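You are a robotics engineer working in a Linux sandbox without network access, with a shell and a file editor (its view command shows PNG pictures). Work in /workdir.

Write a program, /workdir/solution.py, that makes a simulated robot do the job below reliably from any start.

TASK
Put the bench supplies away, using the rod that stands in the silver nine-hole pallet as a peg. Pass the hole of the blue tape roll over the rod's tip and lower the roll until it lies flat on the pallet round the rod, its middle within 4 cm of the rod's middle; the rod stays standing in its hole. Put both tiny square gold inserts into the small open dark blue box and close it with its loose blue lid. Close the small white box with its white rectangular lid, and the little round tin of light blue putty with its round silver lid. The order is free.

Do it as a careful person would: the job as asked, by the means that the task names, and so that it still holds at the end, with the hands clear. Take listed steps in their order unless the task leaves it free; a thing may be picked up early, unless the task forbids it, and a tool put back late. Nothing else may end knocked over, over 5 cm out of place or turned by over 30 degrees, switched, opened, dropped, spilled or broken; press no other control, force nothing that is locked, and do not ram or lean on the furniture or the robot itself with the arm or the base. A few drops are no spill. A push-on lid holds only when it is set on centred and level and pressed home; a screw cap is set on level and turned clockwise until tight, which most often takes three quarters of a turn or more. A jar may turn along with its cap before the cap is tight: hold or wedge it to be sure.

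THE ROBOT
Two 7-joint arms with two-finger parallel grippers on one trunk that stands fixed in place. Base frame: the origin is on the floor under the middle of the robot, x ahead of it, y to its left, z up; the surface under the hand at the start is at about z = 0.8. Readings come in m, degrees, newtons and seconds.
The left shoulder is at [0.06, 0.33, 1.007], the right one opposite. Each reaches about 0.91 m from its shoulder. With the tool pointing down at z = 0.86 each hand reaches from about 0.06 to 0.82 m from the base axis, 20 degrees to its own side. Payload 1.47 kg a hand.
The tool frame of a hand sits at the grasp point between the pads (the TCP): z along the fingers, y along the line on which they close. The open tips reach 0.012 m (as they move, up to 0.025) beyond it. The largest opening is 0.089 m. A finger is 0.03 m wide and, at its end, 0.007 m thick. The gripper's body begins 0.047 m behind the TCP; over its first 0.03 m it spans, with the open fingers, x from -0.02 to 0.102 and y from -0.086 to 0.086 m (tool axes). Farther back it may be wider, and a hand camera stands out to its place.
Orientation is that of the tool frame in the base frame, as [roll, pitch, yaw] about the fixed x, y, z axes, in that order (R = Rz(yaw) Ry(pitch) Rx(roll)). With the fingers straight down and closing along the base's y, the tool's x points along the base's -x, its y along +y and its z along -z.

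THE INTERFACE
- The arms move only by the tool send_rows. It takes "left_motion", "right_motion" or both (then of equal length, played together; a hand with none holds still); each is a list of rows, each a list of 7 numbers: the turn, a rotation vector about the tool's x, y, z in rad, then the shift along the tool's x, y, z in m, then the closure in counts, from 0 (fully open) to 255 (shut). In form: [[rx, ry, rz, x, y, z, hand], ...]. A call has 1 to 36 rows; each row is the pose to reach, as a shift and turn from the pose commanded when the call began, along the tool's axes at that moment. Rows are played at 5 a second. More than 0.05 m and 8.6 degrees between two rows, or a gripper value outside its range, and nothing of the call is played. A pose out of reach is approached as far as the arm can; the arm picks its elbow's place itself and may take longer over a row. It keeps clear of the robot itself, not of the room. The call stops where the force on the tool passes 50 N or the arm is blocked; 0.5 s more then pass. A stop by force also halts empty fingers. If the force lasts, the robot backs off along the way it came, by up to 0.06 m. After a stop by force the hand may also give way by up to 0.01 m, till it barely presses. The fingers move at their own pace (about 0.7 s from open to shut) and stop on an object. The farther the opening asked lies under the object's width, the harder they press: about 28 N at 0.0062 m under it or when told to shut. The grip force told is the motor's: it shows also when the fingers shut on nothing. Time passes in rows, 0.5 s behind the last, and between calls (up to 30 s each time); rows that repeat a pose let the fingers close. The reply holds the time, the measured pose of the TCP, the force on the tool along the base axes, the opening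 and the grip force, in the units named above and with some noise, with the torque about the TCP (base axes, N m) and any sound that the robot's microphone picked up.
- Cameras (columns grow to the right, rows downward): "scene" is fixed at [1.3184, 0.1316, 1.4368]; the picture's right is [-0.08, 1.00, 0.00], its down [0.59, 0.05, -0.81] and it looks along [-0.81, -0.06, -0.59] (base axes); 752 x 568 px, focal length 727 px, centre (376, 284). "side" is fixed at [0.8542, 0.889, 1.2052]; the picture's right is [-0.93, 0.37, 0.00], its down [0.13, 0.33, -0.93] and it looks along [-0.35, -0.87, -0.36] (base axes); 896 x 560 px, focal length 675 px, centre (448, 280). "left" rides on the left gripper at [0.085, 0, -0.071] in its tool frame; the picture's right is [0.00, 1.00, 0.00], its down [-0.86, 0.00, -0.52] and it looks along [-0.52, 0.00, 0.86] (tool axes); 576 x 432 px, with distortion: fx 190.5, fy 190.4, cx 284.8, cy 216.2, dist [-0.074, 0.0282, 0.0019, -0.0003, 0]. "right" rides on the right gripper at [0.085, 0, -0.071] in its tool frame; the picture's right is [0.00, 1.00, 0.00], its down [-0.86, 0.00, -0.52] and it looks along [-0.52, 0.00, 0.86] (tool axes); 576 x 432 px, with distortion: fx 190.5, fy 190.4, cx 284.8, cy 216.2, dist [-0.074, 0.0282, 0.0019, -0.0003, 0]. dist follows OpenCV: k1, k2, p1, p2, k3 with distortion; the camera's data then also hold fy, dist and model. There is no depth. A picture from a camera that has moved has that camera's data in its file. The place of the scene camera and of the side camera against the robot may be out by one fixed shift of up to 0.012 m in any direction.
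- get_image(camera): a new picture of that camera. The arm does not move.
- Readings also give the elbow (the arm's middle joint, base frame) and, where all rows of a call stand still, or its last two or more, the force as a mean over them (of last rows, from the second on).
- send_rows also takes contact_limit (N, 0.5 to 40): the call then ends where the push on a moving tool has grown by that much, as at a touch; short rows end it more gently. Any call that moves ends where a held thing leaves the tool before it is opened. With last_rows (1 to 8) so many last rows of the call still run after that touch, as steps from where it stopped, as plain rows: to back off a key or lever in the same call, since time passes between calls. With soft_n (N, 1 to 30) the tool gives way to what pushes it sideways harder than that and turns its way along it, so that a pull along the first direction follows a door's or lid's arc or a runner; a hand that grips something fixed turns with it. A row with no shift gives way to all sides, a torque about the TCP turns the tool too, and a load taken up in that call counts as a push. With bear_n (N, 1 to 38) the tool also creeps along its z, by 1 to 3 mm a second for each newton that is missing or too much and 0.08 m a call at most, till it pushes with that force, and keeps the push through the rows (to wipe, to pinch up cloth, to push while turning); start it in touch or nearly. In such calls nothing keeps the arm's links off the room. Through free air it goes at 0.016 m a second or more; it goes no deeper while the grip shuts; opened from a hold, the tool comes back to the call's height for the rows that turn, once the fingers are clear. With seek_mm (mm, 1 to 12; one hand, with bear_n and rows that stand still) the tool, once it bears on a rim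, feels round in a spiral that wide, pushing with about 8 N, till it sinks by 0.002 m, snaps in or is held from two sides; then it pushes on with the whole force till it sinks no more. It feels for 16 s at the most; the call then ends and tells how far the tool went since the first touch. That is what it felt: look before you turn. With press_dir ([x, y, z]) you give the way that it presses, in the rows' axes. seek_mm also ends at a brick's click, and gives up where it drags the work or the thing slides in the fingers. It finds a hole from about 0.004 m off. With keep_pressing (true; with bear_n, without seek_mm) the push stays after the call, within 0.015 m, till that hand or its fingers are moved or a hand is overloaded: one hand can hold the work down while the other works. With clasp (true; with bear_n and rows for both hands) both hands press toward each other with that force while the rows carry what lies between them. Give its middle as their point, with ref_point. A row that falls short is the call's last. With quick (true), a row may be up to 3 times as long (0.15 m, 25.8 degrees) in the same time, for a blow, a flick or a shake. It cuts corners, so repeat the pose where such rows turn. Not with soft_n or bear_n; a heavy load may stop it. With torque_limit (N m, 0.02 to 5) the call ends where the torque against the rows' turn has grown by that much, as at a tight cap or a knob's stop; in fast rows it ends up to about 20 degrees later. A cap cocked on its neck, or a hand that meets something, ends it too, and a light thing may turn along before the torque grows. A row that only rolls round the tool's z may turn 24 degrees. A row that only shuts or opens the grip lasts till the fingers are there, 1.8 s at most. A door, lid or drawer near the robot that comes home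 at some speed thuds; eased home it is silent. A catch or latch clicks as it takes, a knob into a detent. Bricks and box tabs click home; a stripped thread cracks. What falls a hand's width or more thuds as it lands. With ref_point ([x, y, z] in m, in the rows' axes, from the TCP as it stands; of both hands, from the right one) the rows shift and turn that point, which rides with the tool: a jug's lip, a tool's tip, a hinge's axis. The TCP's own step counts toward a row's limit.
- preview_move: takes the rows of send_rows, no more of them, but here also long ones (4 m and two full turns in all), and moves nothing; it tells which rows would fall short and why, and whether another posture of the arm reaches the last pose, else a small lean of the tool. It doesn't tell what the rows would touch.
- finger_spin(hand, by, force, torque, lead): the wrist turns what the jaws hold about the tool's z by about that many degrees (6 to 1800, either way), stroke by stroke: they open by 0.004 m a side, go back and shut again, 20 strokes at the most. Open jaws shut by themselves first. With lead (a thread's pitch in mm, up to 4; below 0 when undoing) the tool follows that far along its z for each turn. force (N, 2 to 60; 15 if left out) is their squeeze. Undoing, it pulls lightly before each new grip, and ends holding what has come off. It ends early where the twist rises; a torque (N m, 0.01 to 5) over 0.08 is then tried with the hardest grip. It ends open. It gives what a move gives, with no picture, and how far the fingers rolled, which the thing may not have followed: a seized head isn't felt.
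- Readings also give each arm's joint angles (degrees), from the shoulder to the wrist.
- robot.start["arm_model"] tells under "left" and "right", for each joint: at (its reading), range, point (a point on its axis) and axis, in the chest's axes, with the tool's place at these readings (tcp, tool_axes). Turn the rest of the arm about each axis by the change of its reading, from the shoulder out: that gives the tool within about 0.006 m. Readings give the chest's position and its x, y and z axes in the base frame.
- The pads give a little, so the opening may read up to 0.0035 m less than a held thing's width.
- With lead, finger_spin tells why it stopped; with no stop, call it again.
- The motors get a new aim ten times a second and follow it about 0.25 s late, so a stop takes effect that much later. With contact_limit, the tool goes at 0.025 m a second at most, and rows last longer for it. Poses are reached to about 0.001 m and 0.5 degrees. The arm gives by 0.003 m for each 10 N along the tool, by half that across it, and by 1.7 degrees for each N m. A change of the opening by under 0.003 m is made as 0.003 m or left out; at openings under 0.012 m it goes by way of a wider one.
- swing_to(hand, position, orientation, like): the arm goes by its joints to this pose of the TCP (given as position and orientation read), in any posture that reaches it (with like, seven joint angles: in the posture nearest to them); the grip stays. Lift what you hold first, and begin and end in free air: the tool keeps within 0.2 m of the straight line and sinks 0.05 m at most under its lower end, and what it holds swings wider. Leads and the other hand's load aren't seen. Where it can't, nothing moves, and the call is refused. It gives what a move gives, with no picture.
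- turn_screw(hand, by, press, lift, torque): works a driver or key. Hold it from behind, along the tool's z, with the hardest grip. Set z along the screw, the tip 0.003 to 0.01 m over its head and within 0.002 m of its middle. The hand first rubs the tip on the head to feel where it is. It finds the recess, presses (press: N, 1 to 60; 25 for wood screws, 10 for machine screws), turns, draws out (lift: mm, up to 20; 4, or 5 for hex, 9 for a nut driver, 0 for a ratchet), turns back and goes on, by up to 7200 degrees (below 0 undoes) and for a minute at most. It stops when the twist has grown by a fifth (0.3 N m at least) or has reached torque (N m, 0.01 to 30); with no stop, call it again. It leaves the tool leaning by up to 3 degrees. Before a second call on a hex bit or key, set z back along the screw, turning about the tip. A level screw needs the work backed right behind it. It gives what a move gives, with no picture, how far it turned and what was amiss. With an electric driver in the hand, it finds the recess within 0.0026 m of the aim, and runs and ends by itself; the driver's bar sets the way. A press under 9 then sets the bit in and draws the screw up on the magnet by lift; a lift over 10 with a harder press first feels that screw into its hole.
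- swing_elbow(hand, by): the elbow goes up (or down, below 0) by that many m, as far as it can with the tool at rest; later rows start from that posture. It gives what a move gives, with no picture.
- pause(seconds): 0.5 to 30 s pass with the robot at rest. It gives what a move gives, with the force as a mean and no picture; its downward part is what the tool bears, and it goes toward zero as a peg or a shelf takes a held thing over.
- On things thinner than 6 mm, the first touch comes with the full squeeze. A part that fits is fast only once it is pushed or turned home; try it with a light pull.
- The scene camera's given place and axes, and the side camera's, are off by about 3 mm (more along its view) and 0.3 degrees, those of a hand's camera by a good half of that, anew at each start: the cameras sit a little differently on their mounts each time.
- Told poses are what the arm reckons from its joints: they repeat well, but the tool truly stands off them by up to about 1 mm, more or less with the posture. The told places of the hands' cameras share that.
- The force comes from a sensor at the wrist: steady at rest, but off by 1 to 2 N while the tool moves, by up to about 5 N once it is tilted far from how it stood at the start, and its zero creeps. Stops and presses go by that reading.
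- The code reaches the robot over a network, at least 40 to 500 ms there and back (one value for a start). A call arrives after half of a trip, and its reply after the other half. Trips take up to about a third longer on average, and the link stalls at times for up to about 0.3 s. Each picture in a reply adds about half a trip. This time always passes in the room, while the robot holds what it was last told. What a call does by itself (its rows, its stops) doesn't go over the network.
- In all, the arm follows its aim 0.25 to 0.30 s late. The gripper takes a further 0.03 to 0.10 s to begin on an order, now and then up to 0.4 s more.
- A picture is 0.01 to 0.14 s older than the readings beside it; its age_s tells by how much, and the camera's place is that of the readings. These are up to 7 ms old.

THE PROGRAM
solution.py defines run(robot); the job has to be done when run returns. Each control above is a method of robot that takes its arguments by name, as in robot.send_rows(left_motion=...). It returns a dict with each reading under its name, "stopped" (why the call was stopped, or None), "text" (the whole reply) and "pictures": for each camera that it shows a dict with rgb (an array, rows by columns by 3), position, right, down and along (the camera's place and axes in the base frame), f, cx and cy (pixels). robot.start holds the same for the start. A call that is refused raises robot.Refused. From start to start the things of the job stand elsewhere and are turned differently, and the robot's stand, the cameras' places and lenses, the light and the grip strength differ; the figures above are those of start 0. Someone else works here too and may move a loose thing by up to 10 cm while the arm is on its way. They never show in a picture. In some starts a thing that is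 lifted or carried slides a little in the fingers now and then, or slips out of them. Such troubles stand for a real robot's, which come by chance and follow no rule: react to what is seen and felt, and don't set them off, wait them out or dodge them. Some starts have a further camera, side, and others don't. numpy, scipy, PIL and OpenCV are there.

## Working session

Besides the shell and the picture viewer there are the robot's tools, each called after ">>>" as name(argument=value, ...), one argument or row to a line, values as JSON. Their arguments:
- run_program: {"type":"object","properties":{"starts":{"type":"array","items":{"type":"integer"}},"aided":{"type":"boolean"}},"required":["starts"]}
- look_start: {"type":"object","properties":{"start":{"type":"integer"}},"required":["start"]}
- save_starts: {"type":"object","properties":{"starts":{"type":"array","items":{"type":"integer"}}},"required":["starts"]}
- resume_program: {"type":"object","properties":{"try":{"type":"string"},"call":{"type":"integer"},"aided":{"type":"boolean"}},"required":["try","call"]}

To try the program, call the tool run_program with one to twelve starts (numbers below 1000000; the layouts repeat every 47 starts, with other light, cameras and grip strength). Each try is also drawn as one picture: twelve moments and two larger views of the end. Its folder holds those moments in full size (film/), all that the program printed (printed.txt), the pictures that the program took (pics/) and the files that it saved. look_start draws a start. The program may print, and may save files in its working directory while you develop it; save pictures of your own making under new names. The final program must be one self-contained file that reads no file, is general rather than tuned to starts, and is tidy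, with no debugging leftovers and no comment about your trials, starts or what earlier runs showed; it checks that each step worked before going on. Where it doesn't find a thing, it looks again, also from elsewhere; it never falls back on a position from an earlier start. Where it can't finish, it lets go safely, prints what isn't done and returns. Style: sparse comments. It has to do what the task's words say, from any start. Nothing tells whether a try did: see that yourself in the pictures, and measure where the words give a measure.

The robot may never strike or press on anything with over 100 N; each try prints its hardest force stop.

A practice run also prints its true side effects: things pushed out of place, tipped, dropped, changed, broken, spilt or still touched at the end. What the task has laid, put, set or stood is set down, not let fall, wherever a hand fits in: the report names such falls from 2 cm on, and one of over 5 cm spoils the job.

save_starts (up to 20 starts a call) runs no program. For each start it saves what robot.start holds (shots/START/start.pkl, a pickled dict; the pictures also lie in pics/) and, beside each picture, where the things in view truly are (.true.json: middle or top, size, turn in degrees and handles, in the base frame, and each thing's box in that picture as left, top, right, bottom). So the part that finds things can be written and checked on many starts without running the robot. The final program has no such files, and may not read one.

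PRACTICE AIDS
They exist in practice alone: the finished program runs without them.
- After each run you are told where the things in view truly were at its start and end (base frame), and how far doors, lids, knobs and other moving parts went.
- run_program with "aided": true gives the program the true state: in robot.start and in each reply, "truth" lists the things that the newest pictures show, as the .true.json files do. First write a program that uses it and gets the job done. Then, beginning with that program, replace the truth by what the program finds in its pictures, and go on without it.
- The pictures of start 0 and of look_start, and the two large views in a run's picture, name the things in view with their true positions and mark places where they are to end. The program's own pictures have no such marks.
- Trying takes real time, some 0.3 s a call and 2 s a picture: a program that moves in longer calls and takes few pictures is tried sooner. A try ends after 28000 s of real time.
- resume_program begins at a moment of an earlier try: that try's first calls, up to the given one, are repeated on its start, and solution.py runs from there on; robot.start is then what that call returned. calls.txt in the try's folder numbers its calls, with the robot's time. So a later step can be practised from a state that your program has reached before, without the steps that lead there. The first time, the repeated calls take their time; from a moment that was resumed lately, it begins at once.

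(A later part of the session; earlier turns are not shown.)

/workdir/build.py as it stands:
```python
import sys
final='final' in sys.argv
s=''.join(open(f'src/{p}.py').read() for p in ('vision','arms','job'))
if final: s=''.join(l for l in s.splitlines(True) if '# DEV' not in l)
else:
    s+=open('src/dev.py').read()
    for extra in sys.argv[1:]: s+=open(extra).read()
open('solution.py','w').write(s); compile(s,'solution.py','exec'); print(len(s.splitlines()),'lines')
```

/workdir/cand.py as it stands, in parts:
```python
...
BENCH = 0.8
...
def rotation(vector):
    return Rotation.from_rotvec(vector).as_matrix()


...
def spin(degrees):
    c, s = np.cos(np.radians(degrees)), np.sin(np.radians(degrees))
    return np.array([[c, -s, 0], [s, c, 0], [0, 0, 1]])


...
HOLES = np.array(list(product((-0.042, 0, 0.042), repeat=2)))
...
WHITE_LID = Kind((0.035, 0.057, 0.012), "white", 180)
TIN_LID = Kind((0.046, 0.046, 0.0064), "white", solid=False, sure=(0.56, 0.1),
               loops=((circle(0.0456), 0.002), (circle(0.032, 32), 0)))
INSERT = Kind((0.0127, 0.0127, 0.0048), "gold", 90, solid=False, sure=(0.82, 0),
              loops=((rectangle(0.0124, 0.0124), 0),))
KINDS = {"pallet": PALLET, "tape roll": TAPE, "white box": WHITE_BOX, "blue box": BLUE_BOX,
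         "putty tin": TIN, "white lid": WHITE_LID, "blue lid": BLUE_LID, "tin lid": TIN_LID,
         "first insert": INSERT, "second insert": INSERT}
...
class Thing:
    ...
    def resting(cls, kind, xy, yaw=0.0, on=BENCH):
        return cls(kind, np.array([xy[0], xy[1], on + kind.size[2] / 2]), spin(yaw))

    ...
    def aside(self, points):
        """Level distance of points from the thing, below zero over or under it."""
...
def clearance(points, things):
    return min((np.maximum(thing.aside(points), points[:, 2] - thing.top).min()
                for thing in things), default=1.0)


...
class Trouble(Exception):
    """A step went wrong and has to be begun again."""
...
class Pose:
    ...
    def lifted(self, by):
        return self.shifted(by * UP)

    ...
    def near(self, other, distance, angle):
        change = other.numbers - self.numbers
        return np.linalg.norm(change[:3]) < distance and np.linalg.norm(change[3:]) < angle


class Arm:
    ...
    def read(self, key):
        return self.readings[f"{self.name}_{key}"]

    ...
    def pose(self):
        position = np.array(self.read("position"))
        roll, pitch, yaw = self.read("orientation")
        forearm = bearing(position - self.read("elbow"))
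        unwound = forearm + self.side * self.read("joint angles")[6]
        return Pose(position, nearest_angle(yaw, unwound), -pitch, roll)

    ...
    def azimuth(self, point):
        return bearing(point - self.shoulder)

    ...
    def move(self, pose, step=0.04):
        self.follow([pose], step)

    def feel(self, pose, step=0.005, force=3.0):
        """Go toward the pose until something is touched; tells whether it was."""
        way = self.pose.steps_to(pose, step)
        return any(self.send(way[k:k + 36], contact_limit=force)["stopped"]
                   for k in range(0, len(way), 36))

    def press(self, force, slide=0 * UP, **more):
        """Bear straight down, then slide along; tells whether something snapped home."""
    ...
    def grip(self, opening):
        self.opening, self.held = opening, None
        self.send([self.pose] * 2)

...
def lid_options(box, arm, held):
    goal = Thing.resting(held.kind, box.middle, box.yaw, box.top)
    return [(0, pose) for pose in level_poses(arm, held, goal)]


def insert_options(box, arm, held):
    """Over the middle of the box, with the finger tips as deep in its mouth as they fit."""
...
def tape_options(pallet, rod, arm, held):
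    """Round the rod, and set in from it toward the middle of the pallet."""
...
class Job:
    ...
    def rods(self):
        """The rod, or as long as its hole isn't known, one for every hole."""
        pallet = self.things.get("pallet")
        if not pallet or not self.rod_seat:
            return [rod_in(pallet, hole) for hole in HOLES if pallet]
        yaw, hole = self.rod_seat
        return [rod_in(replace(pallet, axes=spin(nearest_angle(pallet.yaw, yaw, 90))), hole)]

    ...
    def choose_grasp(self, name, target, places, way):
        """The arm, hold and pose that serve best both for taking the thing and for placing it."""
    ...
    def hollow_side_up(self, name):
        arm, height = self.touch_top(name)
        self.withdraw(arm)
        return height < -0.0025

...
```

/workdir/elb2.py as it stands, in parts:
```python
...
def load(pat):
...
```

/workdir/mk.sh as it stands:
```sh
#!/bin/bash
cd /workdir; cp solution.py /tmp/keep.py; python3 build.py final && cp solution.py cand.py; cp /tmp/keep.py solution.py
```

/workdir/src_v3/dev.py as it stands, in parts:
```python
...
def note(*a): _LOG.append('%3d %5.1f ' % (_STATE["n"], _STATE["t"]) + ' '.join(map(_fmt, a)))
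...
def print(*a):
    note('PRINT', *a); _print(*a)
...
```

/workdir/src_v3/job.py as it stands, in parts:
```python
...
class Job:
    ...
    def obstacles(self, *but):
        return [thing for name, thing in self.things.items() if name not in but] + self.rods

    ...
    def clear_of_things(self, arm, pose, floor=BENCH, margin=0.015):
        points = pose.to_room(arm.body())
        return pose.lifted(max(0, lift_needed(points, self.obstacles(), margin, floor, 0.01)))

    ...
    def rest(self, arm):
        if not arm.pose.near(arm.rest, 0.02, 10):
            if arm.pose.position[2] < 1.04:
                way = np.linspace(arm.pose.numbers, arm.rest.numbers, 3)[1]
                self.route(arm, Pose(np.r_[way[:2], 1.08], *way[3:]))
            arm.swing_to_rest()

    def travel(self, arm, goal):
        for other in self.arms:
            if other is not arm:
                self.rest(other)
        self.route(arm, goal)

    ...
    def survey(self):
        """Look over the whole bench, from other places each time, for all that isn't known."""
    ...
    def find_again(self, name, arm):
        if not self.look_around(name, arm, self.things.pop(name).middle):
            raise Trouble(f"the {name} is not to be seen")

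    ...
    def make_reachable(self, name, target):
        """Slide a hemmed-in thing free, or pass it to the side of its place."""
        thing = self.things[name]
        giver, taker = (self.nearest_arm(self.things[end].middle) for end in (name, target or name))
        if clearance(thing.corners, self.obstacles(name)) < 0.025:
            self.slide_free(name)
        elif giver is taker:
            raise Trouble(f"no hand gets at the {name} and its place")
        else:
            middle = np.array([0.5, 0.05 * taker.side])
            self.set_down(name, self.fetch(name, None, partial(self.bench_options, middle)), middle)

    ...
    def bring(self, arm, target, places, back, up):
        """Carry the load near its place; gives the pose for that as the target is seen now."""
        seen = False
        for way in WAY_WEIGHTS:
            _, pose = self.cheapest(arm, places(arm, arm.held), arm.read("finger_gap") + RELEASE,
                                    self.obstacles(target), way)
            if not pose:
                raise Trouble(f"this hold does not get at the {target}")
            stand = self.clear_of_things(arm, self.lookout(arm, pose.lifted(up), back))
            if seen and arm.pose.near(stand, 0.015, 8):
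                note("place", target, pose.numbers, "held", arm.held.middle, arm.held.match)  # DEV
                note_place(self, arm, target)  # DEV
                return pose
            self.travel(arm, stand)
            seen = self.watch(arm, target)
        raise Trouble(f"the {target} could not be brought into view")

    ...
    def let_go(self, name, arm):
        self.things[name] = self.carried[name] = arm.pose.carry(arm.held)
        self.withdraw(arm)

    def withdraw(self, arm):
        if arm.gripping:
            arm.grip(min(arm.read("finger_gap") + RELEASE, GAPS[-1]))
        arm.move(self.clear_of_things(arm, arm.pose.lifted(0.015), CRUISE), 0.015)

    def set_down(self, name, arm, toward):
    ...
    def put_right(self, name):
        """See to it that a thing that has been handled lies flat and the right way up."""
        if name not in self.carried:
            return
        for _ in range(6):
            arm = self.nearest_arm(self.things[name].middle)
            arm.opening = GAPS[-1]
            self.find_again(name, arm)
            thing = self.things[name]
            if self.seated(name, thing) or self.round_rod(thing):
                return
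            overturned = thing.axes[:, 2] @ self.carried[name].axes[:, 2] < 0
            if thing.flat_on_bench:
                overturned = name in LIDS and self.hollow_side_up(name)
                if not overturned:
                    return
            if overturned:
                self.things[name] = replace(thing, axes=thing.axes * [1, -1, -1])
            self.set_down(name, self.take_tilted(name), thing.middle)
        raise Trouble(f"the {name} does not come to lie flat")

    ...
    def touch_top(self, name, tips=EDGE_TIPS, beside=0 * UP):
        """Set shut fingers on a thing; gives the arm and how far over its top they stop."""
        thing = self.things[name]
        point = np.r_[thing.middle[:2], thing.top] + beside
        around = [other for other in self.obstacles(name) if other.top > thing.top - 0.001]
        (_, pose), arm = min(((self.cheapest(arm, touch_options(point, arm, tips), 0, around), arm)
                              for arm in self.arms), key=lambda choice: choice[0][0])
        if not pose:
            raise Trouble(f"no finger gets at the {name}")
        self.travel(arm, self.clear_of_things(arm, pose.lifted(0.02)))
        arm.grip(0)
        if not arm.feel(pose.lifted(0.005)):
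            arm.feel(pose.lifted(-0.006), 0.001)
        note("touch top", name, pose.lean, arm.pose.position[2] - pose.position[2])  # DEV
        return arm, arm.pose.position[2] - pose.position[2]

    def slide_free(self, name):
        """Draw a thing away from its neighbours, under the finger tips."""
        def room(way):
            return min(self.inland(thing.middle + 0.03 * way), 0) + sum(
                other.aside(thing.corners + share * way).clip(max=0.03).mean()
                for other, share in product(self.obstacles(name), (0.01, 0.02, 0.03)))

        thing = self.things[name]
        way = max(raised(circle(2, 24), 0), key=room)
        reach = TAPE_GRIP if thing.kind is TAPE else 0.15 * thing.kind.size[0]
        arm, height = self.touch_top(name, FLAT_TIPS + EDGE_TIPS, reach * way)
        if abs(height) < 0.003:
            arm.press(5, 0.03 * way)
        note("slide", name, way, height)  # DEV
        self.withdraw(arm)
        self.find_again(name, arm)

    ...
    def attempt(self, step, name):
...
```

View /workdir/v/b.png

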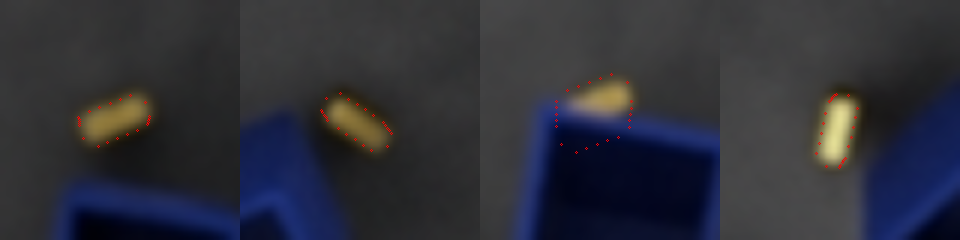

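```bash
cd /workdir && python3 - <<'EOF'
p='src/job.py'; s=open(p).read()
def rep(a,b):
    global s
    assert s.count(a)==1,a; s=s.replace(a,b)
rep('''            self.slide_free(name)
        elif giver is taker:''','''            self.find_again(name, self.slide_free(name))
        elif giver is taker:''')
rep('''            self.set_down(name, self.take_tilted(name), thing.middle)
        raise''','''            arm = self.take_tilted(name)
            if arm:
                self.set_down(name, arm, thing.middle)
            elif thing.bottom < BENCH + 0.008:
                self.slide_free(name)
            else:
                raise Trouble(f"no hand gets at the {name}")
        raise''')
rep('''        """Set shut fingers on a thing; gives the arm and how far over its top they stop."""
        thing = self.things[name]
        point = np.r_[thing.middle[:2], thing.top] + beside
        around = [other for other in self.obstacles(name) if other.top > thing.top - 0.001]
''','''        """Set shut fingers on a thing; gives the arm and how far over its flat top they stop."""
        thing = self.things[name]
        point = np.r_[thing.middle[:2], thing.bottom + thing.kind.size[2]] + beside
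        proud = thing.top - point[2]
        around = [other for other in self.obstacles(name) if other.top > point[2] - 0.001]
''')
rep('''        self.travel(arm, self.clear_of_things(arm, pose.lifted(0.02)))
        arm.grip(0)
        if not arm.feel(pose.lifted(0.005)):
''','''        self.travel(arm, self.clear_of_things(arm, pose.lifted(proud + 0.02)))
        arm.grip(0)
        if not arm.feel(pose.lifted(proud + 0.005)):
''')
rep('''"""Draw a thing away from its neighbours, under the finger tips."""''','''"""Draw a thing away from its neighbours, under the finger tips; gives the arm."""''')
rep('''        if abs(height) < 0.003:
            arm.press(5''','''        if abs(height) < 0.003 or thing.tilt:
            arm.press(5''')
rep('''        self.withdraw(arm)
        self.find_again(name, arm)

    def take_tilted(self, name):
''','''        self.withdraw(arm)
        return arm

    def take_tilted(self, name):
        """Gives the arm that has taken the thing, or None if no hand gets at it."""
''')
rep('''        if not pose:
            raise Trouble(f"no hand gets at the {name}")
        note("grasp tilted"''','''        if not pose:
            return None
        note("grasp tilted"''')
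open(p,'w').write(s)
EOF
./mk.sh; cat > exp/edge2.py <<'EOF'

def _run(robot):
    job = Job(robot)
    job.area = spin(0)
    job.put_away = {"white lid", "white box", "tin lid", "putty tin"}
    job.things['white lid'] = Thing.resting(WHITE_LID, (.603, .211), 94, .834)
    job.things['tin lid'] = Thing.resting(TIN_LID, (.547, .115), 0, .8065)
    job.things['second insert'] = Thing.resting(INSERT, (.825, .373), -95)
    job.things["first insert"] = job.carried["first insert"] = Thing.resting(INSERT, (.646, .28), 15)
    job.arms[1].move(job.arms[1].pose.lifted(0.08))
    job.survey()
    for _ in range(4):
        if "first insert" not in job.put_away: job.attempt(job.put_insert_in, "first insert")
    for arm in job.arms: job.rest(arm)
    print("first insert" in job.put_away)
EOF
python3 build.py exp/edge2.py
```

```text
1682 lines
1792 lines
```

>>> resume_program(
  try="041_start235",
  call=95,
)

```text
start 235: the program ran to its end; ended at 281 s after 91 calls; force stops 0; side effects: none; picture: runs/042_start235/film.png
truly, at the start (base frame, m): masking tape middle [0.782, -0.158, 0.812], turned -160.0 degrees; aluminium rod pallet middle [0.551, -0.108, 0.833], turned 166.0 degrees; square carbide insert middle [0.691, 0.277, 0.802], turned 114.0 degrees; insert box middle [0.628, 0.28, 0.823], turned 75.0 degrees; square carbide insert middle [0.825, 0.373, 0.802], turned -95.0 degrees; label box middle [0.602, 0.212, 0.822], turned 94.0 degrees; putty tin middle [0.545, 0.116, 0.806], turned 30.0 degrees; carbide rod blank middle [0.597, -0.076, 0.894], turned 166.0 degrees; insert box lid middle [0.47, 0.333, 0.806], turned 180.0 degrees; label box lid middle [0.47, 0.203, 0.806], turned 180.0 degrees; putty tin lid middle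 [0.47, 0.073, 0.803], turned 180.0 degrees; felt oiling block middle [0.49, 0.5, 0.812], turned -165.0 degrees
truly, at the end (base frame, m): masking tape middle [0.782, -0.158, 0.812], turned -160.0 degrees; aluminium rod pallet middle [0.551, -0.108, 0.833], turned 166.0 degrees; square carbide insert middle [0.627, 0.28, 0.804], turned 75.0 degrees; insert box middle [0.628, 0.28, 0.823], turned 75.0 degrees; square carbide insert middle [0.825, 0.373, 0.802], turned -95.0 degrees; label box middle [0.603, 0.211, 0.822], turned 94.0 degrees; putty tin middle [0.547, 0.115, 0.806], turned 32.0 degrees; ruby tipped master pin middle [0.48, -0.38, 0.852], turned 180.0 degrees; machine hatch door middle [0.49, -0.546, 1.366], slid to 0.0 (shut 0.0, open 0.37); master pin stand middle [0.48, -0.38, 0.82], turned 180.0 degrees; insert box lid middle [0.47, 0.333, 0.806], turned 180.0 degrees; label box lid middle [0.603, 0.211, 0.84], turned -86.0 degrees; felt oiling block middle [0.49, 0.5, 0.812], turned -165.0 degrees; chuck jaw middle [0.45, -0.707, 1.145], slid to -0.0 (shut 0.0, open 0.003); measuring spindle middle [0.45, -0.72, 1.124], turned to 0.0 degrees (shut 0.0, open 360.0); carbide rod blank middle [0.597, -0.076, 0.894], turned 166.0 degrees
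truly, parts that move: machine hatch door slides from 0 (shut) to 370 (open) mm: 0 at the start, 0 to 0 on the way, 0 at the end; chuck jaw slides from 0 (shut) to 3 (open) mm: -0 at the start, -0 to -0 on the way, -0 at the end; measuring spindle turns from 0 (shut) to 360 (open) degrees: 0 at the start, 0 to 0 on the way, 0 at the end; spare key turns from 0 (shut) to 360 (open) degrees: 0 at the start, 0 to 0 on the way, 0 at the end; log-in key turns from 0 (shut) to 90 (open) degrees: 90 at the start, 90 to 90 on the way, 90 at the end
True
```

```bash
cd /workdir && cp cand.py solution.py; grep -v survey runs/042*/notes.txt | cut -c1-150
```

```text
 36 201.9    contrast .8802 .3205
 48 221.4 refound first insert [.6665 .2800 .8100] 93 1.000
 52 231.4 touch top first insert 0 .0048
 54 235.9 slide first insert [.9659 -.2588 .0000] .0048
 67 250.6 refound first insert [.6683 .2775 .8024] 0 1.000
 70 255.6 grasp first insert left [.6805 .2757 .8254 -8.0 .0000] .0127 [-.0120 -.0000 .0230]
 74 260.8    close .9063 [-.0000 .0001 .0000] False
 75 263.0    touch .0001
 77 265.1    gap .0128 mount [.0015 .0017 .0029 .0000 -.0012 .0008]
 80 268.2 place blue box [.6405 .2762 .8730 -15.4 .0000] held [-.0128 -.0005 .0230] 1.000
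 84 272.9 insert -.0002 [-.0011 .0009 .0264] .9710
 89 277.6 gold .2975 True
 89 277.6 DONE first insert
 91 280.7 PRINT True
 91 280.7 end cpu 9.7 elbow -.3369
```

```bash
cd /workdir; cat > mc.py <<'EOF'
import numpy as np,cand as S,glob,json,sys,collections
from itertools import product
from dataclasses import replace
st={'chest position':np.array([0,0,1.007])}
for n,s in(('left',1),('right',-1)):
    st.update({n+'_position':[.42,.33*s,1.14],n+'_orientation':[180,0,0],n+'_elbow':np.array([0,.33*s,1.3]),n+'_joint angles':S.UPRIGHT,n+'_finger_gap':.0888})
class Rb: start=st
class Go(Exception): pass
N={'masking tape':'tape roll','aluminium rod pallet':'pallet','insert box':'blue box','label box':'white box','putty tin':'putty tin'}
L=[]
for d in sorted(glob.glob('shots/*')):
    T={}
    for f in glob.glob(d+'/**/*.true.json',recursive=True):
        j=json.load(open(f)); j=j if isinstance(j,list) else next(v for v in j.values() if isinstance(v,list))
        for t in j:
            if t['name'] in N: T[N[t['name']]]=S.Thing.resting(S.KINDS[N[t['name']]],t['centre'],t.get('yaw',t.get('turn',0)))
    if len(T)==5: L.append(T)
rng=np.random.default_rng(1); C=collections.defaultdict(collections.Counter)
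def go(*a): raise Go
def tries(f):
    try: f()
    except Go: return True
    except S.Trouble: pass
    return False
for it in range(int(sys.argv[1])):
    job=S.Job(Rb()); job.travel=go; job.things=dict(L[rng.integers(len(L))])
    job.known_bench=[t.middle[:2] for t in job.things.values()]; job.rod_seat=(job.things['pallet'].yaw,S.HOLES[0])
    for a in job.arms: a.rightmost=min([0]+[a.azimuth(t.middle) for t in job.things.values()])
    name,target=[('white lid','white box'),('blue lid','blue box'),('first insert','blue box'),('tin lid','putty tin'),('tape roll','pallet')][it%5]
    K=S.KINDS[name]; near=job.things[target if name!='tin lid' else rng.choice(['white box','pallet','tape roll','putty tin'])]
    mode=rng.choice(['flat','edge','lean'] if K.period else ['flat','lean']); side=rng.uniform(0,360); u=S.spin(side)[:,0]
    R={'flat':S.spin(rng.uniform(0,360)),'edge':S.spin(rng.uniform(0,360))@S.rotation([0,np.pi/2,0]),'lean':S.spin(side)@S.rotation([0,rng.uniform(.3,1.2 if K.period else .7),0])}[mode]
    th=S.Thing(K,np.zeros(3),R); th=replace(th,middle=np.r_[near.middle[:2],S.BENCH-th.bottom]+.2*u)
    gap=0 if mode=='lean' else rng.uniform(0,.025)
    def pts(t): c=t.corners; return np.concatenate([c+(np.roll(c,1,0)-c)*k for k in (0,.25,.5,.75)])
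    while near.aside(pts(th)).min()>gap+.001: th=replace(th,middle=th.middle-.001*u)
    if min(o.aside(pts(th)).min() for o in job.things.values())<-.0005: continue
    job.things[name]=th
    places={'first insert':lambda a,h:S.insert_options(job.things[target],a,h),'tape roll':lambda a,h:S.tape_options(job.things[target],job.rods[0],a,h)}.get(name,lambda a,h:S.lid_options(job.things[target],a,h))
    if mode=='flat':
        if name in S.LIDS and not tries(lambda:job.hollow_side_up(name)): r='NOTOUCH+'+('slide' if tries(lambda:job.slide_free(name)) else 'none')
        elif job.choose_grasp(name,target,places,.3): r='grasp'
        elif S.clearance(th.corners,job.obstacles(name))>=.025: r='PASS'
        else: r='slide' if tries(lambda:job.slide_free(name)) else 'NONE'
    else: r='grasp' if tries(lambda:job.take_tilted(name)) else 'slide' if tries(lambda:job.slide_free(name)) else 'NONE'
    C[name,str(mode)][r]+=1
print(len(L))
for k in sorted(C): print(k,dict(C[k]))
EOF
time python3 mc.py 500
```

```text
47
('blue lid', 'edge') {'grasp': 30, 'slide': 3}
('blue lid', 'flat') {'grasp': 24, 'slide': 4, 'NOTOUCH+none': 2, 'NOTOUCH+slide': 1}
('blue lid', 'lean') {'grasp': 31, 'slide': 1}
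('first insert', 'edge') {'NONE': 3, 'slide': 19, 'grasp': 9}
('first insert', 'flat') {'grasp': 31, 'slide': 1}
('first insert', 'lean') {'slide': 35, 'NONE': 2}
('tape roll', 'flat') {'grasp': 44, 'slide': 1, 'NONE': 1}
('tape roll', 'lean') {'grasp': 48, 'NONE': 1}
('tin lid', 'flat') {'grasp': 44}
('tin lid', 'lean') {'slide': 2, 'grasp': 48, 'NONE': 1}
('white lid', 'edge') {'grasp': 33, 'NONE': 1, 'slide': 1}
('white lid', 'flat') {'grasp': 23, 'NOTOUCH+none': 1, 'slide': 4}
('white lid', 'lean') {'grasp': 34}
real	2m14.588s
user	2m14.549s
sys	0m0.108s
```

```bash
cd /workdir && sed -i "s/^    C\[name,str(mode)\]\[r\]+=1/    C[name,str(mode)][r]+=1\n    if r[0]=='N': a=job.nearest_arm(th.middle); print(name,mode,r,'rad %.2f az %.0f side %.0f gap %.0f'%(S.apart(a.shoulder,th.middle),a.azimuth(th.middle),S.nearest_angle(side-a.azimuth(th.middle),0),gap*1000),[round(o.aside(pts(th)).min()*1000) for o in job.obstacles(name) if o.aside(pts(th)).min()<.05])/" mc.py && python3 mc.py 500 | grep rad
```

```text
first insert edge NONE rad 0.61 az -6 side 125 gap 3 [4]
first insert lean NONE rad 0.74 az -7 side -49 gap 0 [1]
tape roll flat NONE rad 0.85 az 14 side 11 gap 3 [4, 27]
first insert edge NONE rad 0.62 az -8 side 36 gap 1 [2]
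tape roll lean NONE rad 0.95 az 7 side -7 gap 0 [0]
white lid flat NOTOUCH+none rad 0.50 az -8 side -145 gap 14 [3, 14]
white lid edge NONE rad 0.40 az 9 side 58 gap 18 [0, 19]
blue lid flat NOTOUCH+none rad 0.57 az -11 side -84 gap 22 [22, 1]
first insert lean NONE rad 0.56 az 6 side 155 gap 0 [0]
blue lid flat NOTOUCH+none rad 0.55 az -15 side -125 gap 21 [47, 22, 1]
tin lid lean NONE rad 0.73 az 8 side 57 gap 0 [1, 32]
blue lid flat NOTOUCH+slide rad 0.45 az -9 side -11 gap 7 [7, 2]
first insert edge NONE rad 0.59 az -4 side -18 gap 1 [2]
```

```bash
cd /workdir && python3 build.py final && cp solution.py final_v4.py && rm -rf src_v4 && cp -r src src_v4 && md5sum solution.py && awk 'length>100' solution.py | wc -l; grep -c -E "DEV|note\(|open\(" solution.py
```

```text
1682 lines
6972b915f387a059801f3253cf628003  solution.py
0
0
```

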